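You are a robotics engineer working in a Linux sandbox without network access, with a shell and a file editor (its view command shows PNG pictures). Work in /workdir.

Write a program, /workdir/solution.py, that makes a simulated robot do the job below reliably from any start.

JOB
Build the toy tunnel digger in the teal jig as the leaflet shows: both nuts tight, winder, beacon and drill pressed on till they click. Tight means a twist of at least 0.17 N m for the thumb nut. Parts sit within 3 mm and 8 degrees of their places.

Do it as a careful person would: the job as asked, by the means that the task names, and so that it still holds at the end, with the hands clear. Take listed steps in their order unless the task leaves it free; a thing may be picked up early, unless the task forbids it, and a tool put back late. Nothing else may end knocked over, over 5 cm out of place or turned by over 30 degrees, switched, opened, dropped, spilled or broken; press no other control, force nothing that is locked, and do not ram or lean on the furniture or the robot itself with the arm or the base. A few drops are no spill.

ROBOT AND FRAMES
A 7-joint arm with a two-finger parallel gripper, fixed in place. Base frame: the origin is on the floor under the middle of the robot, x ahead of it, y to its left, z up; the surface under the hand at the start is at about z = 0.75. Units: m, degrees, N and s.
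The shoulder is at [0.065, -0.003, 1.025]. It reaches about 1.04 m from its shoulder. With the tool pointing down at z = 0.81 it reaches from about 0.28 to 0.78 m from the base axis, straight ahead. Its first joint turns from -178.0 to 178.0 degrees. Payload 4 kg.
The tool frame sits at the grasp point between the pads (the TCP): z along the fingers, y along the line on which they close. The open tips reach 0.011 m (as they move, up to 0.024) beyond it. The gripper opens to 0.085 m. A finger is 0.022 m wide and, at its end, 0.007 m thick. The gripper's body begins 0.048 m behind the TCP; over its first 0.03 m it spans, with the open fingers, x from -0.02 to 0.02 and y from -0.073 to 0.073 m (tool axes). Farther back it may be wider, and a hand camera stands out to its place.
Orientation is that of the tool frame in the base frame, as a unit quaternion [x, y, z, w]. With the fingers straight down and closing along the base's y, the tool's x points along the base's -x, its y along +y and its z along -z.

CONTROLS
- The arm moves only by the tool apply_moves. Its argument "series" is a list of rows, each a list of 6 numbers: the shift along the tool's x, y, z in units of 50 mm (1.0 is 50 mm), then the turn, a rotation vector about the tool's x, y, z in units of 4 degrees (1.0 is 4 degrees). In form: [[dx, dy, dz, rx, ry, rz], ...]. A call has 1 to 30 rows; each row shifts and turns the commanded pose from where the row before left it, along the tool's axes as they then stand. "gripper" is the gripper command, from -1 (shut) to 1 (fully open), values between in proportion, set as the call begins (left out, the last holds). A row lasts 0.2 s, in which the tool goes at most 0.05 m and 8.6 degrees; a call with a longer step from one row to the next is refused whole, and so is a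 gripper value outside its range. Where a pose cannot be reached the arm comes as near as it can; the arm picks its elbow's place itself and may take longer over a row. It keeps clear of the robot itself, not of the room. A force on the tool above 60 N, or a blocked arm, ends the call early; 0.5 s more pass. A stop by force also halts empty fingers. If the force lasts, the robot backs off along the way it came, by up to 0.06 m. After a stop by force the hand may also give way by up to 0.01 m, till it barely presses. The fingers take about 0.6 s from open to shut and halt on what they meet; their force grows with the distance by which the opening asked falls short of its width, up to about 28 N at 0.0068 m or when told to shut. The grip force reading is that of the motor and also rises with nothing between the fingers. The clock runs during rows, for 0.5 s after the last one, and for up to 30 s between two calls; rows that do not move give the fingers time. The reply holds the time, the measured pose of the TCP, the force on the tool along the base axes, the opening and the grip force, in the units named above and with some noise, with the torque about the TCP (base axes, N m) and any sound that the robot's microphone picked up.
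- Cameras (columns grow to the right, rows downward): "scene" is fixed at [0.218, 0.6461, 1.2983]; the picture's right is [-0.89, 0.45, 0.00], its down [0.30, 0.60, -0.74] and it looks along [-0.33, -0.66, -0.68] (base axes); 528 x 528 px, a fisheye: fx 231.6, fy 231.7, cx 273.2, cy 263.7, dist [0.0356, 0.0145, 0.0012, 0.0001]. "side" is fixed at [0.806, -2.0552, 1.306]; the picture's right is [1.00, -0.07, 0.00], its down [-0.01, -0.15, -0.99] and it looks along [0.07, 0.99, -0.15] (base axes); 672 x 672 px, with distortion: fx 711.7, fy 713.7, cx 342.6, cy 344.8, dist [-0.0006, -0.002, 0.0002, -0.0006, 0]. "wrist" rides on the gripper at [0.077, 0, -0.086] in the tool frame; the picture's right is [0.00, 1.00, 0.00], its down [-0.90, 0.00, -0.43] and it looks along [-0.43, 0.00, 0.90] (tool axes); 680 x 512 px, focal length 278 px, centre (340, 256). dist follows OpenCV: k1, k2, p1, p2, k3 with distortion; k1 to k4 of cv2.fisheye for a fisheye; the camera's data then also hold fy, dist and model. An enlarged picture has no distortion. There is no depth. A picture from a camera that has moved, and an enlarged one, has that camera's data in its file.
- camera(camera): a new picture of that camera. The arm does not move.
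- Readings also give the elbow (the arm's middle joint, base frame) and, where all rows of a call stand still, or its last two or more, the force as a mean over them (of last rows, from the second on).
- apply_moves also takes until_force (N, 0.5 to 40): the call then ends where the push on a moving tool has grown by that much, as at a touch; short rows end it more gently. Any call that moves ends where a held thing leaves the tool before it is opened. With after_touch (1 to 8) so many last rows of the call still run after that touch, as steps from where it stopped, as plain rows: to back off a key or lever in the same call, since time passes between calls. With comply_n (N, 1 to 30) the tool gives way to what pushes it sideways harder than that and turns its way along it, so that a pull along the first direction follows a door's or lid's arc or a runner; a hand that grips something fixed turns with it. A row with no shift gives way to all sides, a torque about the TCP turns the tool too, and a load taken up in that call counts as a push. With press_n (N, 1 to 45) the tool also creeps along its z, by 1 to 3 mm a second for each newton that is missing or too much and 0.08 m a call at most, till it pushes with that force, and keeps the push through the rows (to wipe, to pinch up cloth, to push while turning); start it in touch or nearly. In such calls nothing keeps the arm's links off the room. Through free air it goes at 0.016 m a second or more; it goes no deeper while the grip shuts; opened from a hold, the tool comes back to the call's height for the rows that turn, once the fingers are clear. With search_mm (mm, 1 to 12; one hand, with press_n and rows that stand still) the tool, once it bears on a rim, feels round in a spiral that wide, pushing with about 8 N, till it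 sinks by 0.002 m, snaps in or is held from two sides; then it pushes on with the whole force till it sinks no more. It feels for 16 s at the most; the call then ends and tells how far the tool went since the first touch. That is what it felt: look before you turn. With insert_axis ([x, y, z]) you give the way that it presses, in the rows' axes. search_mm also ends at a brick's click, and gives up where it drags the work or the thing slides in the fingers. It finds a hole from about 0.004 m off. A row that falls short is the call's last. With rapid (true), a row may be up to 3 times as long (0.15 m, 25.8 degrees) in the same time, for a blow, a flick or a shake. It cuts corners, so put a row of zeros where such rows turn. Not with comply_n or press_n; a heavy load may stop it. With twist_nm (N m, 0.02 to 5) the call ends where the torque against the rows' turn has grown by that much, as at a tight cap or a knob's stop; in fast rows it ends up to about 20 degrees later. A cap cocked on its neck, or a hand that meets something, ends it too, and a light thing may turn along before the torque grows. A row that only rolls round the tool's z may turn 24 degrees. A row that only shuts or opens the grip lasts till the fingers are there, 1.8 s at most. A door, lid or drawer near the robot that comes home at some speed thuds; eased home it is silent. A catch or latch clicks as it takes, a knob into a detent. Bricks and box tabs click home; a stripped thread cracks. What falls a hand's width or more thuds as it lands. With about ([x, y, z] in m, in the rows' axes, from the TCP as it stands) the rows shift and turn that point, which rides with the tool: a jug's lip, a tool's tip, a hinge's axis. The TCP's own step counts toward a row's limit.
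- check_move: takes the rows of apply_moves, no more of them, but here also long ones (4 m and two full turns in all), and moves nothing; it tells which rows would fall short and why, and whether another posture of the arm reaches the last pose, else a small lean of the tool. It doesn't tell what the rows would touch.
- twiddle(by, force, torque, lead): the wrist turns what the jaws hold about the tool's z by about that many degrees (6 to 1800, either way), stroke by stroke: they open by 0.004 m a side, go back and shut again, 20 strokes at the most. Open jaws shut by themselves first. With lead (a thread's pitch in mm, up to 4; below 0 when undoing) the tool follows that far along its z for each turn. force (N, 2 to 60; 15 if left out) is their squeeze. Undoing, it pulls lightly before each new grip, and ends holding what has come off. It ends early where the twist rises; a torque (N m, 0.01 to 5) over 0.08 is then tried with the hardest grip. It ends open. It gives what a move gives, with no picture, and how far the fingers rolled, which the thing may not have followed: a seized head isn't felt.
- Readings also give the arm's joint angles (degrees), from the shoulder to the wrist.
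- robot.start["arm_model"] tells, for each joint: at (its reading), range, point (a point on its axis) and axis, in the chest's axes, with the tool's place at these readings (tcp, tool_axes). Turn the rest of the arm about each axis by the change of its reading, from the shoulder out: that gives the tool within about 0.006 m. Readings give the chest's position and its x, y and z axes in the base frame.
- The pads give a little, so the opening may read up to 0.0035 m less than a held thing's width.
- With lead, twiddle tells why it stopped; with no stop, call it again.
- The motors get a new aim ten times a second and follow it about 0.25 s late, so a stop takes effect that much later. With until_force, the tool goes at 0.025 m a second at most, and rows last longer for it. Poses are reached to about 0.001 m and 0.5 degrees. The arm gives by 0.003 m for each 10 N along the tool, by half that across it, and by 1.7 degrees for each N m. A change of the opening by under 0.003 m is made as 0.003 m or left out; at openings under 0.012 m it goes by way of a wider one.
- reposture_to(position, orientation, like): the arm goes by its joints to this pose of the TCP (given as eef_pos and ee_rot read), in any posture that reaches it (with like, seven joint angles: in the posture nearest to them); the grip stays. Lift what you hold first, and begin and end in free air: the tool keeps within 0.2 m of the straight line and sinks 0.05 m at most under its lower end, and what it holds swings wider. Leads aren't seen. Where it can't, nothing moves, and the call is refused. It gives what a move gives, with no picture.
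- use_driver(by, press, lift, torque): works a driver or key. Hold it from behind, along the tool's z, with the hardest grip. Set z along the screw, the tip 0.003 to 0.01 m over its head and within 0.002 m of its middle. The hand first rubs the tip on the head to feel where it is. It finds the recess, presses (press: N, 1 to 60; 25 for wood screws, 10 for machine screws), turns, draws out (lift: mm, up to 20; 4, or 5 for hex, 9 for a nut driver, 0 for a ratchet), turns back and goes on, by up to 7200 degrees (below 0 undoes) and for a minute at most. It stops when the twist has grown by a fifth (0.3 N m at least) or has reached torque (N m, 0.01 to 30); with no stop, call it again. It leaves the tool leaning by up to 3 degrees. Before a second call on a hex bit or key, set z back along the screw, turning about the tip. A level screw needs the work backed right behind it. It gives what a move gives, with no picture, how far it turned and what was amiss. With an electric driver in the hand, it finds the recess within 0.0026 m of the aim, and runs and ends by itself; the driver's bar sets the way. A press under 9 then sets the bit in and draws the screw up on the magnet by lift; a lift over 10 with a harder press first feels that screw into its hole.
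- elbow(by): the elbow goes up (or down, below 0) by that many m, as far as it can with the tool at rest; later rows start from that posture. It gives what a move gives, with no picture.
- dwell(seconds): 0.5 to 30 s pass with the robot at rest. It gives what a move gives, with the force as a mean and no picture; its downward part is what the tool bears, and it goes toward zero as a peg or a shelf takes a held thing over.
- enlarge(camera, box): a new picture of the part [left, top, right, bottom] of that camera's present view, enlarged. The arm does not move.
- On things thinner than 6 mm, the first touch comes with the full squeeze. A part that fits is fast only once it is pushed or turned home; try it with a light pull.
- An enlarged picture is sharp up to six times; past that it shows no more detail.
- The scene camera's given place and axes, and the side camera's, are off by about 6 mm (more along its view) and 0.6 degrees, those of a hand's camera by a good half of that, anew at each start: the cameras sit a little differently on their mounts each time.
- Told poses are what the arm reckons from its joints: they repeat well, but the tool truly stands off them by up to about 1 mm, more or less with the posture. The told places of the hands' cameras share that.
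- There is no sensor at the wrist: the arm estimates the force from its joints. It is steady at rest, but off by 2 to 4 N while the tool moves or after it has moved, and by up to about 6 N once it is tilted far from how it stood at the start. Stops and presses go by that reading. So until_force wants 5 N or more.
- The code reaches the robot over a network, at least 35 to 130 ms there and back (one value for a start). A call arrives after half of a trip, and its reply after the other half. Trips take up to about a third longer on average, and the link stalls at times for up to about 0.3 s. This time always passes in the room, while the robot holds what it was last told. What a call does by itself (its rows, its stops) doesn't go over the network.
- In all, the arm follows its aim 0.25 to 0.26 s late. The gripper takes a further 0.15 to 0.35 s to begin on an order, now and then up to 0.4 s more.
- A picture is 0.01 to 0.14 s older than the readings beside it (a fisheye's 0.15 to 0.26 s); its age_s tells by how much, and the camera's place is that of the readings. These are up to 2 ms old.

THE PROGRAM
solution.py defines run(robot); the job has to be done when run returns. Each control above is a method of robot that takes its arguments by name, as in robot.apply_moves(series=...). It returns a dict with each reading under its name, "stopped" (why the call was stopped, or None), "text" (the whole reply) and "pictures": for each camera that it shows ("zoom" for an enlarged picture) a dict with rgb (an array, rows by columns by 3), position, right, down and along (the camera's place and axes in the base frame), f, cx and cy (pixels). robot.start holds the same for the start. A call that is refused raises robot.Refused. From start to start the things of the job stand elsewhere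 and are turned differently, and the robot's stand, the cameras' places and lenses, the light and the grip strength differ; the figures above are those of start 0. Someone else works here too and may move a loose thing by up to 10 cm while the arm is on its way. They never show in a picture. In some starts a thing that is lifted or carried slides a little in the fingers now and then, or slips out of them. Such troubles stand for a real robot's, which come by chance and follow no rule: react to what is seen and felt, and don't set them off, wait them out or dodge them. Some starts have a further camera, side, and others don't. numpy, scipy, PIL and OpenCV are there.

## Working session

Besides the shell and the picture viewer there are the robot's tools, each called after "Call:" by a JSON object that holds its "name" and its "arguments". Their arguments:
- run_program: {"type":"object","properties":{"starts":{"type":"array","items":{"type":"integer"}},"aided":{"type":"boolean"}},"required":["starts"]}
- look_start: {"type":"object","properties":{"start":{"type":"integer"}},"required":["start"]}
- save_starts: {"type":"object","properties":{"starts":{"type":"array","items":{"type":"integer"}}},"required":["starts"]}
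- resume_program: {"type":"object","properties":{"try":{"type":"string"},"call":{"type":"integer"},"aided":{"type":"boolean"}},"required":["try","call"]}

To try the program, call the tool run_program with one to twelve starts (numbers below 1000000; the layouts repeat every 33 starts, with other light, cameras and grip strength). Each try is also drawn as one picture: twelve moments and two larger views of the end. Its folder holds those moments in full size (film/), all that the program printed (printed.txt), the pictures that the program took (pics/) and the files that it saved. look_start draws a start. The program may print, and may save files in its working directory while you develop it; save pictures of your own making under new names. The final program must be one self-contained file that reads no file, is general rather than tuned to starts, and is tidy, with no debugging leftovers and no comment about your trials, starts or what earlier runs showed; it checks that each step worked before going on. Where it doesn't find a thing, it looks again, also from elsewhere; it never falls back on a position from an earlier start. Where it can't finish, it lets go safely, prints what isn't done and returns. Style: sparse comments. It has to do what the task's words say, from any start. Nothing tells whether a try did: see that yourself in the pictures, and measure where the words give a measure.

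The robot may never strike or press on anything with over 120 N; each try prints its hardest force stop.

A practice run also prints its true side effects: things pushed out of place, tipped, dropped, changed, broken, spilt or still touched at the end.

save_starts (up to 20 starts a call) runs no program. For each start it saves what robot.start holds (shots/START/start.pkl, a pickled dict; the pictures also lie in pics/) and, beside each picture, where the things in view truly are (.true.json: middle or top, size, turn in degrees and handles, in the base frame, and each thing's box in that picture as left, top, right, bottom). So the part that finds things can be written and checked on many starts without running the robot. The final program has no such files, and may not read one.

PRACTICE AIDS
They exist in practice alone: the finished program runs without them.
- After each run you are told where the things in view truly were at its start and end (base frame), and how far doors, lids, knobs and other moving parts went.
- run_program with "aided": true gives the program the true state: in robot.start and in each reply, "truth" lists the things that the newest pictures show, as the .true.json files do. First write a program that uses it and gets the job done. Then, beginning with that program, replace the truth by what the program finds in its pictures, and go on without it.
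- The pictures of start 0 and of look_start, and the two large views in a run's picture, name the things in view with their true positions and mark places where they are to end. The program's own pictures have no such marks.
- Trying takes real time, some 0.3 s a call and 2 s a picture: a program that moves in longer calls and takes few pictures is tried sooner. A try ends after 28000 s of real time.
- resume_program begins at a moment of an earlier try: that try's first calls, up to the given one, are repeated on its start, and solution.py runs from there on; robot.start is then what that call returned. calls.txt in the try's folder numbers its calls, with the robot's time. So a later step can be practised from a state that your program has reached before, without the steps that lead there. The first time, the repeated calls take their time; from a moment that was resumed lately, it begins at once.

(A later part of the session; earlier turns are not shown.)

```bash
cd /workdir/dev && cat s6_plan.py s7_bench.py
```

```text
# ---------------------------------------------------------------- planning

HOVER = 0.05
ROOMY = 0.008
Stance = collections.namedtuple('Stance', 'cost turn opening')
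Plan = collections.namedtuple('Plan', 'cost grip pick place target')
NO_PLAN = Plan(np.inf, None, None, None, None)


class Site:
    """A pose of a part and the best way for the hand to hold it there with each grip; exit is the way out of a fitting."""

    def __init__(self, kind, T, obstacles, bench, exit=None):
        self.kind, self.pose, self.bench, self.exit = kind, T, bench, exit
        self.obstacles = nearby(obstacles, T[:3, 3], 0.45)
        self.tools = T @ kind.alike @ np.array([g.tool for g in kind.grips])[:, None]
        self.strains = strain(self.tools)
        self.stance = functools.cache(self.find_stance)

    def crowding(self, T, width, opening):
        back = -HOVER * T[:3, 2] if self.exit is None else self.exit
        shut, wide = hand_shape(width), hand_shape(opening)
        if clearance(shut, T, [self.bench], 1.5 * MM) < 1.5 * MM or clearance(wide, T, [(self.kind.shape, self.pose)], MM) < MM:
            return np.inf
        least = clearance(shut, T, self.obstacles, ROOMY)
        for share in (0, 0.3, 0.65, 1):
            least = clearance(wide, shifted(T, share * back), self.obstacles, least)
            if least < MM:
                return np.inf
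        return 3 * (1 - least / ROOMY) ** 2

    def find_stance(self, i):
        width, best = self.kind.grips[i].width, Stance(np.inf, None, None)
        for k in np.argsort(self.strains[i]):
            for spare, extra in ((14 * MM, 0), (7 * MM, 0.6)) if self.exit is None else ((6 * MM, 0),):
                cost, opening = self.strains[i, k] + extra, min(width + spare, 0.085)
                if cost < best.cost - 0.1:
                    cost += self.crowding(self.tools[i, k], width, opening)
                    if cost < best.cost:
                        best = Stance(cost, self.kind.alike[k], opening)
        return best

    def has_grip(self, most):
        return any(self.stance(i).cost < most for i in np.argsort(self.strains.min(1)))


def first_move(sites):
    """The first move in the cheapest chain that takes a part from the first site to the last, by way of any of the others."""
    grips, goal = sites[0].kind.grips, len(sites) - 1
    own = np.array([g.cost + 2 for g in grips])
    costs = np.array([site.strains.min(1) for site in sites])
    costs[goal, [not g.final for g in grips]] = np.inf
    while True:
        to_go = np.r_[np.full(goal, np.inf), 0]
        for _ in range(4):
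            onward = costs + to_go[:, None]
            totals = costs + own + onward.min(0)
            to_go = np.r_[totals.min(1)[:goal], 0]
        if to_go[0] == np.inf:
            return NO_PLAN
        chain = [(0, totals[0].argmin())]
        while len(chain) < 8 and (site := onward[:, chain[-1][1]].argmin()) != goal:
            chain += [(site, chain[-1][1]), (site, totals[site].argmin())]
        chain.append((goal, chain[-1][1]))
        # Costs start as hopes; a site is searched for clashes only once the best chain runs through it.
        for site, grip in [chain[0], *chain[:0:-1]]:
            if costs[site, grip] != sites[site].stance(grip).cost:
                costs[site, grip] = sites[site].stance(grip).cost
                break
        else:
            target, grip = sites[chain[1][0]], chain[1][1]
            return Plan(to_go[0], grips[grip], sites[0].stance(grip), target.stance(grip), target)


def free_spots(kind, stand, area, obstacles, near, most=3):
    """Poses in which a part could rest on the bench, apart from other things and handy for the arm."""
    (frame, lo, hi), cell, found = area, 0.004, []
    size = np.int32((hi - lo) / cell)
    free = np.pad(np.ones(size[::-1] - 4, np.uint8), 2)
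    for shape, T in obstacles:
        for solid in shape.solids:
            cv2.fillConvexPoly(free, cv2.convexHull(np.int32((apply(inv(frame) @ T, solid.pts)[:, :2] - lo) / cell)), 0)
    room = cv2.distanceTransform(free, cv2.DIST_L2, 5) * cell
    cells = np.mgrid[:size[0]:3, :size[1]:3].reshape(2, -1).T
    pts = apply(frame, np.c_[lo + (cells + 0.5) * cell, np.zeros(len(cells))])
    handy = 2 * np.abs(np.linalg.norm((pts - SHOULDER)[:, :2], axis=1) - 0.52) + 0.5 * np.linalg.norm(pts - near, axis=1)
    centred = shifted(stand, -apply(stand, kind.shape.middle) * [1, 1, 0])
    for yaw in np.arange(0, kind.period_at(stand) or 1, 30):
        outline = np.unique(np.rint(apply(flat(0, 0, 0, yaw) @ centred, kind.shape.probes)[:, :2] / cell).astype(int), axis=0)
        at = (cells[:, None] + outline).clip(0, size - 1)
        least = room[at[..., 1], at[..., 0]].min(1)
        costs = np.where(least > 0.014, handy + ramp(least, 0.045, 0.01), np.inf)
        for _ in range(most):
            if np.isfinite(costs.min()):
                found.append(flat(*pts[costs.argmin()], yaw_of(frame) + yaw) @ centred)
                costs[np.linalg.norm(pts - found[-1][:3, 3], axis=1) < 0.08] = np.inf
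    return found


def route(start, target, load, obstacles, aside, step):
    """A path that stays as low as the obstacles allow; load holds (shape, pose in the tool frame) pairs."""
    def lift(T, margin):
        for height in np.arange(0, 0.32, 0.012):
            up = within_reach(shifted(T, height * EZ))
            if all(clearance(shape, up @ at, obstacles, margin) >= margin for shape, at in load):
                return height
        return np.inf

    best, least = None, np.inf
    for (margin, cost), corners in itertools.product(((0.016, 0), (0.006, 0.2)), ([start, target], [start, *aside, target])):
        if cost + sum(gap(*pair)[0] for pair in zip(corners, corners[1:])) < least - 0.15:
            ways = (swing(corners, step, 8, upright) for upright in (0, 0.4, 0.8))
            path = next((way for way in ways if passable([within_reach(T) for T in way[1:-1]] or [target])), None)
            if path is None:
                continue
            lifts = np.array([0, *[lift(T, margin) for T in path], 0])
            lifts = np.max([lifts[:-2], lifts[1:-1], lifts[2:]], 0)
            if np.isfinite(lifts).all():
                path = [start, *[within_reach(shifted(T, h * EZ)) for T, h in zip(path, lifts)], target]
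                cost += sum(gap(*pair)[0] for pair in zip(path, path[1:]))
                if cost < least:
                    best, least = path, cost
    return best and [T for a, b in zip(best, best[1:]) if max(gap(a, b)) > 1e-4 for T in line(a, b, 1.1 * step, 8.4)]


# ---------------------------------------------------------------- seeing and handling things on the bench

class Trouble(Exception):
    """A step went wrong in a way that another try may mend."""


class Blocked(Trouble):
    """The hand can't get at a part."""

    def __init__(self, thing):
        super().__init__(f'no grip on the {thing.name}')
        self.thing = thing


class Lost(Exception):
    """The job can't go on."""


def block(x, y, z):
    return Shape(paint('wood', box(x, y, z) / MM), pitch=60, skin=400)


class Workplace:
    def __init__(self, robot):
        self.arm, self.kinds = Arm(robot), make_kinds()
        self.things, self.walls = [], []
        self.jig = self.area = self.held = self.held_width = self.grip = self.opening = None
        self.bench = block((-1.5, 1.5), (-1.5, 1.5), (-0.05, 0)), flat(0, 0, BENCH)
        self.clutter = block((-1.5, 1.5), (-1.5, 1.5), (0, 0.07)), flat(0, 0, BENCH)

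    def known(self, *without):
        return bodies(t for t in self.things if t not in without)

    def site(self, thing, T, exit=None):
        return Site(thing.kind, T, self.known(thing) + self.walls, self.bench, exit)

    def travel(self, target):
        arm = self.arm
        load = [(hand_shape(arm.width), np.eye(4))] + ([(self.held.shape, inv(self.grip))] if self.held else [])
        obstacles = self.known(self.held) + self.walls + [self.bench if self.held else self.clutter]
        frame = self.jig.pose if self.jig else np.eye(4)
        aside = [shifted(T, -frame[:3, 1] * max(apply(inv(frame), T[:3, 3])[1] + 0.07, 0)) for T in (arm.aim, target)]
        path = route(arm.aim, target, load, obstacles, aside, 0.025 if self.held else 0.04)
        if path is None:
            raise Trouble('no free way')
        if not arm.glide(path):
            log('glide stopped', arm.reply['stopped'], gap(arm.tool, target), arm.reply['joint angles'], arm.sounds)  #D
            raise Trouble('the arm was stopped on its way')

    def gaze(self, point, distance, lean=10, spin=0):
        """Points the camera at a place; tells whether the arm could."""
        obstacles = self.known() + self.walls + [self.bench]
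        for more in (0, 8, 16, 25, 35):
            T = self.arm.facing(point, distance, lean + more, spin)
            if np.isfinite(strain(T)) and clearance(hand_shape(self.arm.width), T, obstacles) >= 0.02:
                self.travel(T)
                return True
        return False

    def patch(self, u, v, height=0.0):
        return self.arm.photo(apply(self.jig.pose, box(u, v, (0, height))), 0.005)

    def find_jig(self):
        arm, shape = self.arm, jig_shape()
        ahead = azimuth(arm.tool[:3, 3])
        for side in (0, 40, -40):
            point = SHOULDER * [1, 1, 0] + rot(EZ, ahead + side) @ [0.6, 0, BENCH]
            if not self.gaze(point, 0.5, 20):
                continue
            view = arm.photo()
            pixels = view.smooth(2.0).reshape(-1, 3)
            white = np.median(pixels[pixels.min(1) > np.percentile(pixels.min(1), 75)], 0)
            arm.white = 255 * white / white.max()
            area = flat(*point), np.full(2, -0.5), np.full(2, 0.5)
            starts = [flat(*p[:2], BENCH, azimuth(p) - 90 + a) for p in likely_spots([view], shape, area, 0.025, [], 3)
                      for a in range(-60, 61, 5)]
            for _, T in best_of([view], shape, starts, grid(0.03, 0.005), 0.005):
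                T = fit([view], shape, T, (30, 30, 5, 0, 0, 10), reaches=(6, 4, 3, 2))
                log('jig', T[:3, 3], yaw_of(T), agreement([view], shape, T))  #D
                if agreement([view], shape, T)[0] > 0.25:
                    self.jig = Thing('jig', shape, T)
                    self.things += [self.jig, Thing('leaflet', leaflet_shape(), T @ flat(0, 0.085, 0))]
                    return
        raise Trouble('the jig was not found')

    def sweep(self):
        """Enlarged pictures that cover the bench."""
        views = []
        for u in (0.38, 0.03, -0.28):
            if self.gaze(apply(self.jig.pose, (u, 0.01, 0)), 0.5):
                views += [self.patch((u - 0.185, u + 0.185), (v - 0.1, v + 0.1)) for v in (-0.15, 0.02, 0.19)]
        return views

    def measure_up(self):
        """Calibrates the camera on the jig, then finds the leaflet, the bench's edges and the parts."""
        jig, leaflet = self.things
        views = self.sweep()
        stands = [seeing(views, jig.shape, jig.pose, 1)]
        for spin, aside, distance in ((90, 0, 0.27), (0, -0.13, 0.24), (0, 0.13, 0.24), (-90, 0, 0.27)):
            if self.gaze(apply(jig.pose, (aside, 0, 0.03)), distance, 0, spin):
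                stands.append([self.patch((0, u), (-0.055, 0.055), 0.03) for u in (-0.115, 0.115)])
        for _ in range(2):
            frame = jig.pose = calibrate(self.arm, stands, jig.shape, jig.pose)
        log('mount', (self.arm.mount - TOLD_MOUNT)[:3, 3] / MM, rotvec(self.arm.mount[:3, :3] @ TOLD_MOUNT[:3, :3].T), [round(agreement(v, jig.shape, frame)[0], 2) for v in stands], 'jig', frame[:3, 3], yaw_of(frame))  #D

        starts = [frame @ flat(0, 0.09, 0, a) for a in range(-8, 9, 2)]
        shifts = grid(0.1, 0.005, (frame[:3, 0], 0.4 * frame[:3, 1]))
        score, T = best_of(views, leaflet.shape, starts, shifts, 0.004, bodies([jig]))[0]
        leaflet.pose = fit(views, leaflet.shape, T, (20, 20, 1, 0, 0, 4), bodies([jig]), reaches=(6, 4, 3, 2, 1.5))
        left, front, back = [bench_edge(views, frame, outward, span, self.known())
                             for outward, span in ((-EX, (-0.25, 0.15)), (-EY, (-0.3, 0.4)), (EY, (-0.55, 0.35)))]
        log('leaflet', score, (inv(frame) @ leaflet.pose)[:3, 3], yaw_of(inv(frame) @ leaflet.pose), 'edges', left, front, back)  #D
        self.area = frame, np.array([-left, -front]), np.array([0.7, back])
        self.walls = [(block((-left - 0.5, -left - 0.1), (-1, 1), (0, 1)), frame),
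                      (block((-1, 1), (back + 0.03, back + 0.5), (0, 1)), frame)]

        for name, kind in self.kinds.items():
            found = discover(views, kind, kind.stands[0], self.area, self.known())
            for _ in range(kind.count):
                found = [f for f in found if clearance(kind.shape, f[1], self.known()) > -2.5 * MM]
                log('found', name, [round(f[0], 2) for f in found[:2]], found and (inv(frame) @ found[0][1])[:2, 3])  #D
                if found:
                    self.things.append(Thing(name, kind.shape, found[0][1], kind))
                    if name == 'shaft':
                        self.things.append(Thing('rest', rest_shape(), found[0][1] @ flat(0, 0, -22 * MM)))

    def inspect(self, thing):
        """Measures a standing part from close by; tells whether it is there."""
        shape, others = thing.shape, nearby(self.known(thing), thing.pose[:3, 3], 0.2)
        views = [self.arm.photo(apply(thing.pose, shape.corners), 0.015)]
        period, fits = thing.kind.period_at(thing.pose), []
        for k, start in enumerate(turned(shape, thing.pose, np.arange(0, period or 1, 90))):
            T = settle(views, shape, start, 8 * MM, min(np.degrees(5 * MM / shape.radius), period / 2), others)
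            score, count = agreement(views, shape, T, others)
            fits.append((score * (0.93 if k else 1), count, T))
        score, count, T = max(fits, key=lambda f: f[0])
        log('inspect', thing.name, [round(f[0], 2) for f in fits], count, 'moved', (T - thing.pose)[:3, 3] / MM, gap(T, thing.pose)[1])  #D
        shot(views[0], [(shape, T)], others, 'inspect ' + thing.name)  #D
        if score < 0.3 or count < 20:
            return False
        thing.pose = T
        return True

    def study(self, thing, point):
        """Works out from close pictures how a part lies near a point; tells whether it is there."""
        kind, shape, views = thing.kind, thing.shape, []
        for spin, lean in ((0, 0), (70, 10), (-70, 10), (0, 35)):
            if len(views) < 2 and self.gaze(point, 0.22, lean, spin):
                views.append(self.arm.photo(point + grid(shape.radius, shape.radius, np.eye(3)), 0.015))
        known, found = self.known(), []
        for stand in kind.stands:
            start = shifted(stand, np.r_[(point - apply(stand, shape.middle))[:2], BENCH])
            found += pinpoint(views, shape, kind.period_at(stand), [start], max(0.012, 0.4 * shape.radius), known)
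        score, T = max(found, key=lambda f: f[0], default=(0, None))
        log('study', thing.name, len(views), sorted([round(f[0], 2) for f in found])[::-1][:8], T is not None and angle(T[:3, 2], EZ))  #D
        [shot(v, [(shape, T)] if score else [], [], 'study ' + thing.name, k) for k, v in enumerate(views)]  #D
        if score > 0.3:
            thing.pose = T
        return score > 0.3

    def search(self, thing):
        """Looks for a part round its last place, again from another side, and then all over the bench."""
        kind, centre, tried = thing.kind, np.r_[thing.pose[:2, 3], BENCH], []
        self.things.remove(thing)
        try:
            for spin in (0, 70, None):
                if spin is None:
                    views = self.sweep()
                elif self.gaze(centre, 0.36, 0, spin):
                    views = [self.arm.photo(apply(flat(*centre, yaw_of(self.arm.tool)), box((-0.11, 0.11), (-0.14, 0.14), (0, 0))))]
                else:
                    continue
                found = [f for stand in kind.stands for f in discover(views, kind, stand, self.area, self.known())]
                found.sort(key=lambda f: -f[0])
                log('search', thing.name, spin, [(round(f[0], 2), (f[1][:3, 3] - centre) / MM) for f in found[:3]])  #D
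                shot(views[0], [(kind.shape, f[1]) for f in found[:1]], [], 'search ' + thing.name)  #D
                for score, T in found[:6]:
                    point = apply(T, kind.shape.middle)
                    if score > max(0.08, 0.45 * found[0][0]) and all(np.linalg.norm(point - p) > 0.012 for p in tried):
                        tried.append(point)
                        if self.study(thing, point):
                            return
            for spin, lean in ((0, 0), (70, 10), (-70, 10), (0, 35)):  #D
                self.gaze(centre + 0.04 * EZ, 0.25, lean, spin) and shot(self.arm.photo(centre + grid(0.07, 0.07, np.eye(3))), [], [], 'lost ' + thing.name)  #D
        finally:
            self.things.append(thing)
        raise Lost(f'the {thing.name} was not found')

    def spots(self, thing, obstacles=()):
        """Sites on free parts of the bench for a part, upright or lying as it does now."""
        kind, T, obstacles = thing.kind, thing.pose, [*self.known(thing), *obstacles]
        stands = [S for S in kind.stands[1:] if angle(kind.alike[:, :3, :3] @ S[2, :3], T[2, :3]).min() < 30]
        stands += kind.stands[:thing.name != 'shaft']
        return [self.site(thing, spot) for S in stands for spot in free_spots(kind, S, self.area, obstacles, T[:3, 3])]

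    def plan(self, thing, goal):
        """A way to take a part to the goal site, or else to a place on the bench from which it can be taken further."""
        source = self.site(thing, thing.pose)
        plan = first_move([source, goal])
        if plan.cost > 6:
            plan = first_move([source, *self.spots(thing), goal])
        if not plan.grip:
            raise Blocked(thing)
        return plan

    def pick(self, thing, goal):
        """Takes a part off the bench; returns the plan by which it is held."""
        arm = self.arm
        for _ in range(5):
            plan = self.plan(thing, goal)
            grip = plan.pick.turn @ plan.grip.tool
            log('plan', thing.name, plan.cost, plan.grip.cost, plan.pick.cost, plan.place.cost, plan.target is goal, 'tilt', angle((thing.pose @ grip)[:3, 2], -EZ), 'roll', posture(thing.pose @ grip)[2])  #D
            before = thing.pose
            self.travel(before @ grip @ flat(0, 0, -HOVER))
            arm.open_to(plan.pick.opening)
            if not self.inspect(thing):
                self.search(thing)
            elif np.all(np.less(gap(before @ grip, thing.pose @ grip), (4 * MM, 5))):
                break
        else:
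            raise Trouble(f'the {thing.name} would not keep still')
        T = thing.pose @ grip
        arm.steer(T @ flat(0, 0, -0.02), T, 0.004)
        if gap(T, arm.tool)[0] < 3 * MM and self.seize(thing, plan.grip.width):
            offset = apply(inv(T), arm.tool[:3, 3]) * [1, 0, 1]
            self.grip, self.opening = plan.place.turn @ plan.grip.tool @ pose(offset), plan.place.opening
            arm.run(line(arm.aim, within_reach(shifted(arm.aim, 0.02 * EZ)), 0.007))
            return plan
        log('not gripped', gap(T, arm.tool), arm.width)  #D
        thing.kind.grips = [g._replace(cost=g.cost + 1.5) if g is plan.grip else g for g in thing.kind.grips]
        arm.open_to(plan.pick.opening)
        arm.run(line(arm.aim, T @ flat(0, 0, -HOVER), 0.02))
        raise Trouble(f'the {thing.name} was not gripped')

    def seize(self, thing, width):
        self.arm.open_to(0)
        if max(width - 4 * MM, 0.6 * width) < self.arm.width < width + 3 * MM:
            self.held, self.held_width = thing, self.arm.width
        return self.held is not None

    def holding(self):
        return self.held is not None and self.arm.width > 0.5 * self.held_width

    def check_hold(self, view):
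        """Measures how the held part sits in the fingers: as it was gripped, sunk and swung by its weight, or slid anyhow."""
        arm, shape, tool = self.arm, self.held.shape, self.arm.tool
        if not self.holding():
            raise Trouble(f'the {self.held.name} slipped out')
        expected, closing, centre = tool @ inv(self.grip), tool[:3, 1], tool[:3, 3]
        others, down = nearby(self.known(self.held), centre, 0.15), unit(closing * closing[2] - EZ)
        axes, ray = np.c_[np.cross(closing, down), closing, down], unit(centre - view.cam[:3, 3])
        swung = [nudge(expected, np.r_[0, 0, 0, np.radians(a) * closing], centre) for a in np.arange(-30, 31, 2.0)]
        sunk = best_of([view], shape, swung, grid(0.008, 0.001, [down]) + 0.007 * down, 0.6 * MM, others)[0][1]
        slid = best_of([view], shape, [shifted(T, z * down) for T in swung for z in (0, 0.006)],
                       grid(0.01, 0.001, (axes[:, 0], 0.2 * closing)), 0.6 * MM, others)[0][1]
        found = []
        for start, slack, odds in ((expected, (0.7, 0.5, 0.05, 1, 1, 1), 1), (sunk, (0.1, 0.5, 3, 1.5, 4, 1.5), 0.88),
                                   (slid, (3, 0.5, 3, 1.5, 4, 1.5), 0.78)):
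            T = fit([view], shape, start, slack, others, axes, about=centre)
            # One picture tells little about depth, so a small error of it must not count against a pose.
            score = max(agreement([view], shape, shifted(T, s * MM * ray), others)[0] for s in np.linspace(-2.4, 2.4, 5))
            stray = abs((apply(T @ inv(expected), centre) - centre) @ axes[:, 0]) > 1.6 * MM
            found.append((score * min(odds, 0.78 if stray else 1), T))
        score, T = max(found, key=lambda f: f[0])
        log('hold', *sum([[s, (inv(tool) @ X @ self.grip)[:3, 3] / MM, round(rotvec((inv(tool) @ X @ self.grip)[:3, :3])[1], 1), '|'] for s, X in found], []), 'w', arm.width / MM, 'SLID' * (T is not found[0][1]))  #D
        if score < 0.2:
            raise Trouble(f'the {self.held.name} lies askew in the fingers')
        self.grip, self.held.pose = inv(T) @ tool, T

    def let_go(self, exit):
        arm = self.arm
        self.held.pose, self.held = arm.tool @ inv(self.grip), None
        arm.run([arm.tool], rest=1)
        arm.open_to(self.opening)
        arm.run(line(arm.aim, within_reach(shifted(arm.aim, exit)), 0.012), rest=1)

    def set_down(self, T):
        arm, thing = self.arm, self.held
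        self.travel(within_reach(shifted(T @ self.grip, 0.025 * EZ)))
        view = arm.photo(apply(arm.tool @ inv(self.grip), thing.shape.corners), 0.015)
        self.check_hold(view)
        arm.feel(shifted(T @ self.grip, 0.008 * EZ), 0.005) and arm.feel(shifted(T @ self.grip, -2 * MM * EZ))
        self.let_go(0.04 * EZ)
        thing.pose = T

    def bring(self, thing, goal):
        """Takes hold of a part so that it can go to the goal site, setting it down for a new grip where need be."""
        for _ in range(5):
            plan = self.pick(thing, goal)
            if plan.target is goal:
                return
            self.set_down(plan.target.pose)
        raise Trouble(f'no good grip on the {thing.name}')

    def recover(self):
        """Empties the hand: a held part goes back onto the bench, a lost one is looked for."""
        thing, arm = self.held, self.arm
        if self.holding():
            thing.pose = arm.tool @ inv(self.grip)
            places = [site.pose @ S for site in self.spots(thing) for S in thing.kind.alike]
            sites = [(float(strain(T @ self.grip)) + 2 * gap(T, arm.tool)[0], k, T) for k, T in enumerate(places)]
            obstacles = self.known(thing) + self.walls + [self.bench]
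            for cost, _, T in sorted(sites, key=lambda s: s[0]):
                if np.isfinite(cost) and clearance(hand_shape(self.opening), T @ self.grip, obstacles) > MM:
                    return self.set_down(T)
        elif thing:
            log('DROPPED', thing.name, apply(inv(self.jig.pose), arm.tool[:3, 3]), arm.sounds)  #D
            self.held, thing.pose = None, flat(*(arm.tool @ inv(self.grip))[:2, 3], BENCH)
            self.search(thing)
```

```bash
cd /workdir/dev && cat s8_job.py tail.py ed.py lg.py vs.py st.py
```

```text
# ---------------------------------------------------------------- the job

# entry: how far out the part is clear of the toy; snug: where its close fit begins; stop: where it first comes to rest (mm)
Step = collections.namedtuple('Step', 'name support place entry snug stop')
STEPS = [Step(name, support, flat(*np.array(at) * MM, yaw), *np.array(depths) * MM) for name, support, at, yaw, depths in (
    ('chassis', 'jig', (0, 0, 28.1), 0, (12, 12, 0)),
    ('axle', 'chassis', (-66, 0, 13.5), 0, (45, 19, 0)),
    ('axle', 'chassis', (66, 0, 13.5), 0, (45, 19, 0)),
    ('motor', 'chassis', (-40, 0, 3), 0, (27, 8, 0)),
    ('red gear', 'chassis', (0, 0, 19.6), 0, (50, 50, 0)),
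    ('blue gear', 'chassis', (33, 0, 19.6), 180 / 14, (17, 17, 0)),
    ('shaft', 'chassis', (86, 0, 38), 0, (11, 11, 0)),
    ('shell', 'chassis', (0, 0, 30), 0, (40, 27, 0)),
    ('nut', 'chassis', (0, 0, 55.4), 0, (14, 14, 6.2)),
    ('nut', 'chassis', (-82, 0, 55.4), 0, (14, 14, 6.2)),
    ('winder', 'motor', (0, 0, 53), 0, (13, 13, 1.6)),
    ('seat', 'shell', (56, 0, 25.4), 0, (6, 6, 0)),
    ('cab', 'shell', (56, 0, 25.4), 0, (31, 6, 0)),
    ('beacon', 'cab', (0, 0, 42), 0, (7, 7, 1.3)),
    ('pipe', 'shell', (19, 18.5, 25.4), 0, (15, 15, 0)),
    ('pipe', 'shell', (19, -18.5, 25.4), 0, (15, 15, 0)),
    ('drill', 'shaft', (19, 0, 0), 0, (26, 20, 3)))]
PRESSED = ('winder', 'beacon', 'drill')


class Builder(Workplace):
    def __init__(self, robot):
        super().__init__(robot)
        self.fitted = []

    def named(self, name):
        return next(t for t in [self.jig, *self.fitted] if t.name == name)

    def home(self, step):
        return self.named(step.support).pose @ step.place

    def way_out(self, step):
        return self.home(step)[:3, 0] if step.name == 'drill' else EZ

    def short(self, step):
        """How far the held part still is from home, along its way in."""
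        return (self.arm.tool @ inv(self.grip) - self.home(step))[:3, 3] @ self.way_out(step)

    def loose(self):
        return [t for t in self.things if t.kind and t not in self.fitted]

    def fetch(self, step):
        thing = min([t for t in self.loose() if t.name == step.name], key=lambda t: gap(t.pose, self.home(step))[0])
        self.bring(thing, self.site(thing, self.home(step), (step.entry + 0.015) * self.way_out(step)))

    def finished_toy(self):
        places, toy = {'jig': self.jig.pose}, []
        for step in STEPS:
            places[step.name] = places[step.support] @ step.place
            toy.append((self.kinds[step.name].shape, places[step.name]))
        return toy

    def hemmed_in(self):
        """A loose part that the growing toy would put out of reach."""
        toy, fixed = self.finished_toy(), bodies(t for t in self.things if not t.kind)
        turn = {t: max(k for k, step in enumerate(STEPS) if step.name == t.name) for t in self.loose()}
        for thing, last in turn.items():
            later = bodies(t for t in turn if t is not thing and turn[t] >= last)
            if not Site(thing.kind, thing.pose, fixed + toy[:last] + later, self.bench).has_grip(3):
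                if self.site(thing, thing.pose).has_grip(3):
                    return thing

    def put_aside(self, thing, obstacles=()):
        source = self.site(thing, thing.pose)
        goals = self.spots(thing, [*self.finished_toy(), *obstacles])
        if goals:
            goal = min(goals, key=lambda site: first_move([source, site]).cost)
            self.bring(thing, goal)
            self.set_down(goal.pose)

    def make_room(self):
        while thing := self.hemmed_in():
            log('HEMMED', thing.name)  #D
            before = thing.pose
            self.put_aside(thing)
            if thing.pose is before:
                return

    def unblock(self, thing):
        """Looks again at a part that the hand can't get at, and moves a loose neighbour that is in the way."""
        self.search(thing)
        for other in sorted(self.loose(), key=lambda t: gap(t.pose, thing.pose)[0])[:6]:
            if Site(thing.kind, thing.pose, self.known(thing, other) + self.walls, self.bench).has_grip(4):
                if other is not thing:
                    log('UNBLOCK', other.name)  #D
                    self.put_aside(other, [(block((-0.06, 0.06), (-0.06, 0.06), (0, 0.05)), flat(*thing.pose[:3, 3]))])
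                return

    def close_up(self, shape, *poses):
        """A picture of a part on or over the toy. It also tells where the toy now stands, for that has play in the jig."""
        view = self.arm.photo(np.vstack([apply(T, shape.corners) for T in poses]), max(0.015, 0.045 - shape.radius))
        body = next(t for name in ('shell', 'chassis', 'jig') for t in [self.jig, *self.fitted] if t.name == name)
        others, middle = nearby(self.known(body), poses[0][:3, 3], 0.2), poses[0][:3, 3]
        fits = [fit([view], body.shape, body.pose, (1.2, 1.2, 0, 0, 0, 0.7), others, about=middle),
                settle([view], body.shape, body.pose, 6 * MM, 3, others, middle)]
        (near, count), (far, _) = [agreement([view], body.shape, T, others) for T in fits]
        move = fits[far > 1.12 * near] @ inv(body.pose)
        log('toy', body.name, near, far, count, (apply(move, middle) - middle) @ body.pose[:3, :3] / MM, yaw_of(move))  #D
        if max(near, far) < 0.25 or count < 60:
            return view, None
        for thing in self.fitted or [self.jig]:
            thing.pose = move @ thing.pose
        return view, body

    def take_aim(self, step):
        """Over the part's place, measures the part in the fingers and what it goes onto."""
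        arm, thing, support = self.arm, self.held, self.named(step.support)

        def hover():
            return shifted(self.home(step), (step.entry + 0.015) * self.way_out(step)) @ self.grip
        for aside in (0, 0.05):
            self.travel(within_reach(shifted(hover(), -aside * self.jig.pose[:3, 1])))
            thing.pose = arm.tool @ inv(self.grip)
            view, body = self.close_up(thing.shape, self.home(step), thing.pose)
            self.check_hold(view)
            middle = self.home(step)[:3, 3]
            others = nearby(self.known(support), middle, 0.2)
            T = fit([view], support.shape, support.pose, (0.8, 0.8, 0, 0, 0, 0.3), others, about=middle, reaches=(1.5, 1, 0.6, 0.4))
            score, count = agreement([view], support.shape, T, others)
            log('support', support.name, score, count, apply(inv(self.home(step)), (T @ step.place)[:3, 3]) / MM, yaw_of(inv(support.pose) @ T), 'tilt', angle(arm.tool[:3, 2], -EZ), 'posture', np.round(posture(arm.tool), 2))  #D
            shot(view, [(support.shape, T), (thing.shape, thing.pose)], [o for o in others if o[0] is not thing.shape], 'over ' + thing.name)  #D
            if body and score > 0.15:
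                support.pose = T
                break
        if np.any(np.greater(gap(arm.aim, within_reach(hover())), (0.008, 3))):
            self.travel(within_reach(hover()))

    def insert(self, step):
        """Brings the held part to rest in its place; tells whether it got there."""
        arm, home, out = self.arm, self.home(step), self.way_out(step)
        if not (np.isfinite(strain(home @ self.grip)) and clearance(hand_shape(arm.width), home @ self.grip, self.known(self.held)) > 0):
            raise Trouble(f'the {step.name} has slid too far in the fingers')
        arm.sounds = []
        arm.steer(shifted(home, (step.snug + 2 * MM) * out) @ self.grip, shifted(home, -2.5 * MM * out) @ self.grip)
        where = lambda: apply(inv(home), (arm.tool @ inv(self.grip))[:3, 3]) / MM  #D
        log('insert', where(), 'force', arm.force @ home[:3, :3], arm.sounds)  #D
        if step.stop + 2.2 * MM < self.short(step) < step.snug + 3 * MM and self.holding():
            arm.grope(-out)
            log('  groped', where(), 'force', arm.force @ home[:3, :3], arm.sounds)  #D
        if self.short(step) > step.stop + 2.2 * MM:
            return False
        if step.name in PRESSED:
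            for force in (10, 16, 22, 28):
                if not self.clicked():
                    arm.feel(shifted(arm.aim, -0.022 * out), 0.0015, force)
                    log('press', force, where(), arm.sounds)  #D
            return self.clicked()
        return True

    def clicked(self):
        return any('snap' in sound or 'click' in sound for sound in self.arm.sounds)

    def tighten(self, step, nut):
        """Screws a nut down in half turns. The fingers open only across the toy, where they clear the pegs."""
        arm, height, stiff, first = self.arm, step.stop, 0, None
        for stroke in range(36):
            if first is None:
                self.verify(step, nut, height)
                centre = np.r_[nut.pose[:2, 3], self.home(step)[2, 3] + 9 * MM + finger_reach(0.0248)]
                first = max([pose(centre, self.home(step)[:3, :3] @ rot(EZ, a) @ DOWN) for a in (0, 180)], key=lambda T: posture(T)[2])
                arm.open_to(0.036)
                self.travel(shifted(first, (height + 0.02) * EZ))
            arm.trim()
            arm.run([shifted(first, (height + z) * EZ) for z in (0.006, 0.003, 0)])
            astride = arm.tool[2, 3] - first[2, 3] < height + 2 * MM
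            if astride:
                arm.open_to(0)
            if not astride or arm.width < 0.02:
                log('MISSED NUT', stroke, arm.width)  #D
                arm.open_to(0.036)
                arm.run([shifted(arm.aim, 0.035 * EZ)], rest=2)
                first = None
                continue
            free = arm.roll(180, 14, twist_nm=0.25)
            turned = wrap(yaw_of(first) - yaw_of(arm.aim) - 90) + 90
            height = max(height - turned / 360 * MM, 0)
            free or log('stroke', stroke, turned, 'h', height / MM, 'at', apply(inv(first), arm.tool[:3, 3]) / MM, 'w', arm.width / MM, 'F', arm.force, arm.reply['torque'], arm.sounds)  #D
            stiff = stiff + 1 if not free and turned < 45 else 0
            tight = stiff >= (3 if height < MM else 6)
            arm.open_to(0.036)
            arm.run([shifted(arm.aim, (0.035 if tight else 0.009) * EZ)], rest=2 * tight)
            if tight:
                return
            arm.roll(-turned, 14)
        raise Lost('a nut does not get tight')

    def verify(self, step, thing, height=0.0):
        """Looks at a part on the toy; tells whether it sits in its place."""
        shape = thing.shape
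        thing.pose = shifted(self.home(step), height * EZ)
        view, _ = self.close_up(shape, thing.pose)
        home, turn = shifted(self.home(step), height * EZ), min(thing.kind.period / 2, 8)
        others = nearby(self.known(thing), home[:3, 3], 0.2)
        fits = [fit([view], shape, home, (1.5, 1.5, 0.1, 0, 0, turn / 4), others), settle([view], shape, home, 3 * MM, turn, others)]
        (near, count), (far, _) = [agreement([view], shape, T, others) for T in fits]
        thing.pose = fits[far > 1.12 * near]
        free = fit([view], shape, thing.pose, (2, 2, 3, 4, 4, 2 if thing.kind.period else 0), others)  #D
        log('placed', thing.name, near, far, count, apply(inv(home), thing.pose[:3, 3]) / MM, yaw_of(inv(home) @ thing.pose), 'free', agreement([view], thing.shape, free, others)[0], apply(inv(home), free[:3, 3]) / MM, rotvec((inv(home) @ free)[:3, :3]))  #D
        shot(view, [(thing.shape, thing.pose)], others, 'placed ' + thing.name)  #D
        return max(near, far) > 0.25 and gap(home, thing.pose)[0] < 2.8 * MM

    def install(self, step):
        self.fetch(step)
        arm, thing, out = self.arm, self.held, self.way_out(step)
        for _ in range(4):
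            self.take_aim(step)
            if self.insert(step):
                break
            arm.feel(shifted(arm.aim, (step.entry + 0.012 - self.short(step)) * out), 0.005, 20)
        else:
            raise Trouble(f'the {step.name} does not go in')
        self.let_go(0.04 * EZ)
        if step.name == 'nut':
            self.tighten(step, thing)
        if not self.verify(step, thing):
            log('NOT SEATED')  #D
        self.fitted.append(thing)

    def persist(self, action, *args):
        """Tries an action till it works, putting right in between what went wrong."""
        reason = None
        for _ in range(8):
            try:
                self.recover()
                if isinstance(reason, Blocked):
                    self.unblock(reason.thing)
                return action(*args)
            except Trouble as trouble:
                log('TROUBLE', trouble)  #D
                reason = trouble
        raise Lost(reason)


def run(robot):
    builder = Builder(robot)
    builder.find_jig()
    builder.measure_up()
    builder.persist(builder.make_room)
    for step in STEPS:
        builder.persist(builder.install, step)


# ================= development only
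import pickle, time, os, traceback
np.set_printoptions(precision=2, suppress=True, linewidth=200)
CALLS = [0]; SHOTS = [0]; T0 = time.time()
def log(*a):
    f = lambda x: ('%.2f' % x if abs(x) > 0.9 or x == 0 else '%.3g' % x) if isinstance(x, (float, np.floating)) else '(' + ' '.join(map(f, x)) + ')' if isinstance(x, (tuple, list, np.ndarray)) else str(x)
    g = lambda x: np.round(x, 1 if np.abs(x).max() > 1 else 3) if isinstance(x, np.ndarray) and x.size else x
    with open('log.txt', 'a') as o: print(CALLS[0], *[f(g(x)) for x in a], file=o)
def shot(view, items, others, text, k=''):
    im = (255 * (view.rgb / 255) ** 0.7).astype('u1').copy()
    for i, (shape, T) in enumerate(items):
        for p in view.edges(shape, T, [o for j, o in enumerate(items) if j != i] + list(others), most=900)[1]:
            cv2.circle(im, tuple(np.round(p * 16).astype(int)), 14, (255, 0, 255), -1, cv2.LINE_AA, 4)
    im = im[::-1, ::-1].copy(); cv2.putText(im, f'{CALLS[0]} {text}', (4, 24), 0, 0.8, (255, 0, 0), 2)
    cv2.imwrite(f'v{CALLS[0]:04d}{k}.jpg', im[..., ::-1])
    w = WORLD[0]
    pickle.dump(dict(view=dict(tool=view.tool, f=view.f, centre=view.centre, width=view.width, rgb=view.rgb.astype('u1')), text=text, state=state_of(w)), open(f'v{CALLS[0]:04d}{k}.pkl', 'wb'))
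WORLD = [None]
def extra(r): return ' | '.join(r['text'].split('chest axes')[1].split('\n')[1:])
class Counted:
    def __init__(s, robot): s._r = robot; s.start = robot.start; s.Refused = robot.Refused
    def __getattr__(s, name):
        def call(**k):
            r = getattr(s._r, name)(**k); CALLS[0] += 1
            with open('replies.txt', 'a') as o: print(CALLS[0], name, {a: (len(b) if a == 'series' else b) for a, b in k.items()}, {a: b for a, b in r.items() if a not in ('pictures', 'truth', 'text', 'chest axes', 'chest position')}, repr(r.get('text')), file=o)
            return r
        return call
def state_of(w):
    return dict(mount=w.arm.mount, white=w.arm.white, aim=w.arm.aim, tool=w.arm.tool, area=w.area, things=[(t.name, t.pose) for t in w.things], fitted=[w.things.index(t) for t in w.fitted], calls=CALLS[0],
                held=w.held and w.things.index(w.held), held_width=w.held_width, grip=w.grip, opening=w.opening, pic={k: v for k, v in w.arm.robot.start['pictures']['wrist'].items()} if False else None)
def restore(w, s):
    w.arm.mount, w.arm.white, w.arm.aim, w.area, CALLS[0] = s['mount'], s['white'], s['aim'], s['area'], s['calls']
    fixed = dict(jig=jig_shape, leaflet=leaflet_shape, rest=rest_shape)
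    w.things = [Thing(n, fixed[n](), T) if n in fixed else Thing(n, w.kinds[n].shape, T, w.kinds[n]) for n, T in s['things']]
    w.jig = w.things[0]; w.fitted = [w.things[i] for i in s['fitted']]
    w.held, w.grip, w.opening = s['held'] and w.things[s['held']], s['grip'], s['opening']
    frame, lo, hi = w.area
    w.walls = [(block((lo[0] - 0.5, lo[0] - 0.1), (-1, 1), (0, 1)), frame), (block((-1, 1), (hi[1] + 0.03, hi[1] + 0.5), (0, 1)), frame)]
def run(robot):
    w = WORLD[0] = Builder(Counted(robot))
    try:
        if RESUME:
            restore(w, pickle.load(open(RESUME, 'rb')))
            w.arm.robot.start = dict(w.arm.robot.start, pictures=dict(wrist=dict(rgb=np.zeros((512, 680, 3)), **pickle.load(open(os.path.dirname(RESUME) + '/cam.pkl', 'rb')))))
        else:
            w.find_jig(); w.measure_up()
        pickle.dump({k: w.arm.robot.start['pictures']['wrist'][k] for k in ('f', 'cx', 'cy')}, open('cam.pkl', 'wb'))
        if not w.fitted:
            pickle.dump(state_of(w), open('state_.pkl', 'wb')); w.persist(w.make_room)
        for k in range(len(w.fitted), UNTIL):
            pickle.dump(state_of(w), open(f'state{k}.pkl', 'wb'))
            log('=== step', k, STEPS[k].name, 'clock', w.arm.reply['clock'], 'real', time.time() - T0)
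            w.persist(w.install, STEPS[k])
        pickle.dump(state_of(w), open(f'state{UNTIL}.pkl', 'wb'))
    except Exception:
        log(traceback.format_exc()); print(traceback.format_exc()[-120:])
def sub(f,a,b):
    s=open(f).read(); assert s.count(a)==1,(f,a,s.count(a)); open(f,'w').write(s.replace(a,b))
def cut(f,a,b,new):
    s=open(f).read(); i=s.index(a); j=s.index(b,i) if b else len(s); open(f,'w').write(s[:i]+new+s[j:])
import sys,glob,re
# lg.py run: short digest of each start's log
for d in sorted(glob.glob(f'/workdir/runs/{sys.argv[1]}*')):
    L=open(d+'/log.txt').read().split('\n'); step=''; out=[]
    for l in L:
        if '===' in l: step=l.split('step ')[1].split(' clock')[0]; last=l
        elif re.search('TROUBLE|SLID|DROPPED|NOT SEATED|Error|search |glide|not gripped|grope ',l) or (' plan ' in l and 'False' in l): out.append(f'   [{step}] '+l[:int(sys.argv[2]) if len(sys.argv)>2 else 130])
    print(d.split('/')[-1],last if step else ''); print('\n'.join(out[:int(sys.argv[3]) if len(sys.argv)>3 else 14]))
import sys,glob,cv2,numpy as np
# vs.py run cols [from to]
d=glob.glob(f'/workdir/runs/{sys.argv[1]}')[0]; cols=int(sys.argv[2])
fs=sorted(glob.glob(d+'/v*.jpg'))
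if len(sys.argv)==5 and sys.argv[3]=='-': fs=[f for f in fs if int(f.split('/v')[-1][:4]) in map(int,sys.argv[4].split(','))]
elif len(sys.argv)>3: fs=[f for f in fs if int(sys.argv[3])<=int(f.split('/v')[-1][:4])<=int(sys.argv[4])]
W=min(680,1700//cols)
ims=[cv2.resize(cv2.imread(f),(W,W*512//680),interpolation=cv2.INTER_AREA) for f in fs]
while len(ims)%cols: ims.append(ims[0]*0)
cv2.imwrite('/workdir/pics/m.png',np.vstack([np.hstack(ims[i:i+cols]) for i in range(0,len(ims),cols)]))
import sys,glob,re,numpy as np
rows={}
ds=sorted(glob.glob(f'/workdir/runs/{sys.argv[1]}*'))
for d in ds:
    step=None
    for l in open(d+'/log.txt'):
        if '===' in l: step=l.split('step ')[1].split(' clock')[0]
        m=re.search(sys.argv[2],l)
        if m and step: rows.setdefault(step,{}).setdefault(d,[float(x) for x in m.groups()])
print(' '*13,*[d.split('start')[-1].ljust(5*len(next(iter(next(iter(rows.values())).values())))+1) for d in ds])
for s,r in rows.items():
    n=len(next(iter(r.values())))
    print(s.ljust(12),*[('|'+''.join('%5.1f'%x for x in r[d])) if d in r else '|'+' '*5*n for d in ds])
```

```bash
cd /workdir/runs && grep -ho "'stopped': [^,]*," 022*/replies.txt | sed 's/[0-9.]\+/N/g' | sort | uniq -c | sort -rn | head -20; grep -h "found" 022*/log.txt | awk '{print $3,$4,$5,$6}' | sed 's/[()]//g' | awk '{n=$1; i=2; if($2=="gear"){n=$1$2;i=3}; a[n]=a[n]" "$i"/"$(i+1)} END{for(k in a)print k,a[k]}'; grep -h edges 022*/log.txt; grep -h DROPPED 0*/log.txt | cut -c1-150
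```

```text
   2982 'stopped': None,
     44 'stopped': "stopped in row N: the force on the tool changed by as much as was asked; the commanded pose now lies on the row's line,
     38 'stopped': 'stopped in row N: the torque grew by the amount asked; the commanded pose is now the measured one',
      9 'stopped': 'stopped in row N: the held thing left the tool; the commanded pose is now the measured one',
      2 'stopped': 'stopped in row N: it sank and bears again,
cab  0.57/0.55 0.5/0.5 0.55/0.55 0.46/0.45 0.53/0.53 0.54/0.54
pipe  0.65/0.6 0.6/0.18 0.51/0.47 0.47/0.21 0.63/0.44 0.44/0.19 0.75/0.64 0.64/0.2 0.71/0.55 0.55/0.4 0.67/0.45 0.45/0.25
drill  0.73/0.73 0.56/0.52 0.66/0.66 0.65/0.65 0.79/0.36 0.77/0.77
nut  0.5/0.49 0.49/0.02 0.46/0.41 0.41/0.034 0.44/0.42 0.42/0.01 0.39/0.39 0.39/0.008 0.39/0.39 0.39/0.07 0.52/0.51 0.51/0.056
shaft  0.43/0.43 0.34/0.34 0.37/0.37 0.41/0.41 0.42/0.42 0.42/0.42
motor  0.53/0.47 0.71/0.71 0.56/0.55 0.51/0.37 0.78/0.78 0.62/0.62
seat  0.53/0.53 0.51/0.51 0.62/0.62 0.44/0.44 0.7/0.7 0.57/0.57
axle  0.68/0.68 0.64/0.64 0.69/0.69 0.63/0.63 0.74/0.74 0.71/0.71 0.74/0.74 0.14/0.309 was/not 0.69/0.69 0.67/0.67 0.72/0.72 0.65/0.65
shell  0.76/0.76 0.68/0.68 0.64/0.64 0.6/0.6 0.74/0.74 0.72/0.72
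{thing.name}  was/not
bluegear  0.27/0.27 0.17/0.17 0.3/0.3 0.24/0.24 0.25/0.25 0.26/0.26
beacon  0.64/0.365 0.65/0.292 0.64/0.451 0.62/0.152 0.7/0.327 0.67/0.119
redgear  0.25/0.25 0.26/0.26 0.24/0.23 0.24/0.04 0.25/0.25 0.19/0.19
chassis  0.41/0.25 0.45/0.45 0.51/0.51 0.51/0.51 0.5/0.47 0.53/0.53
winder  0.41/0.41 0.43/0.43 0.46/0.46 0.42/0.38 0.45/0.44 0.45/0.45
29 leaflet 0.677 (0.018 0.099 -0.004) 0.0158 edges 0.391 0.235 0.289
29 leaflet 0.673 (0.02 0.098 0.00) 0.0276 edges 0.391 0.235 0.287
31 leaflet 0.684 (0.02 0.098 0.003) 0.0539 edges 0.389 0.235 0.289
30 leaflet 0.762 (0.002 0.081 0.002) -4.14 edges 0.297 0.235 0.287
29 leaflet 0.629 (0.021 0.074 -0.00) -2.15 edges 0.389 0.235 0.289
28 leaflet 0.648 (0.018 0.096 -0.003) -0.147 edges 0.389 0.235 0.275
95 DROPPED motor (-0.23 -0.126 0.091) ()
70 DROPPED axle (-0.067 -0.036 0.119) ()
100 DROPPED axle (-0.066 -0.035 0.122) ()
418 DROPPED winder (0.449 -0.023 0.065) ()
439 DROPPED winder (0.303 -0.018 0.091) ()
462 DROPPED winder (0.291 -0.019 0.095) ()
499 DROPPED seat (0.283 -0.075 0.092) (heard: snap)
530 DROPPED seat (0.36 -0.097 0.062) (heard: snap)
80 DROPPED axle (-0.211 -0.089 0.105) ()
557 DROPPED pipe (0.179 -0.133 0.108) ()
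37 DROPPED nut (0.175 -0.003 0.102) ()
53 DROPPED chassis (-0.195 0.018 0.059) ()
196 DROPPED shell (0.00 -0.001 0.141) ()
```

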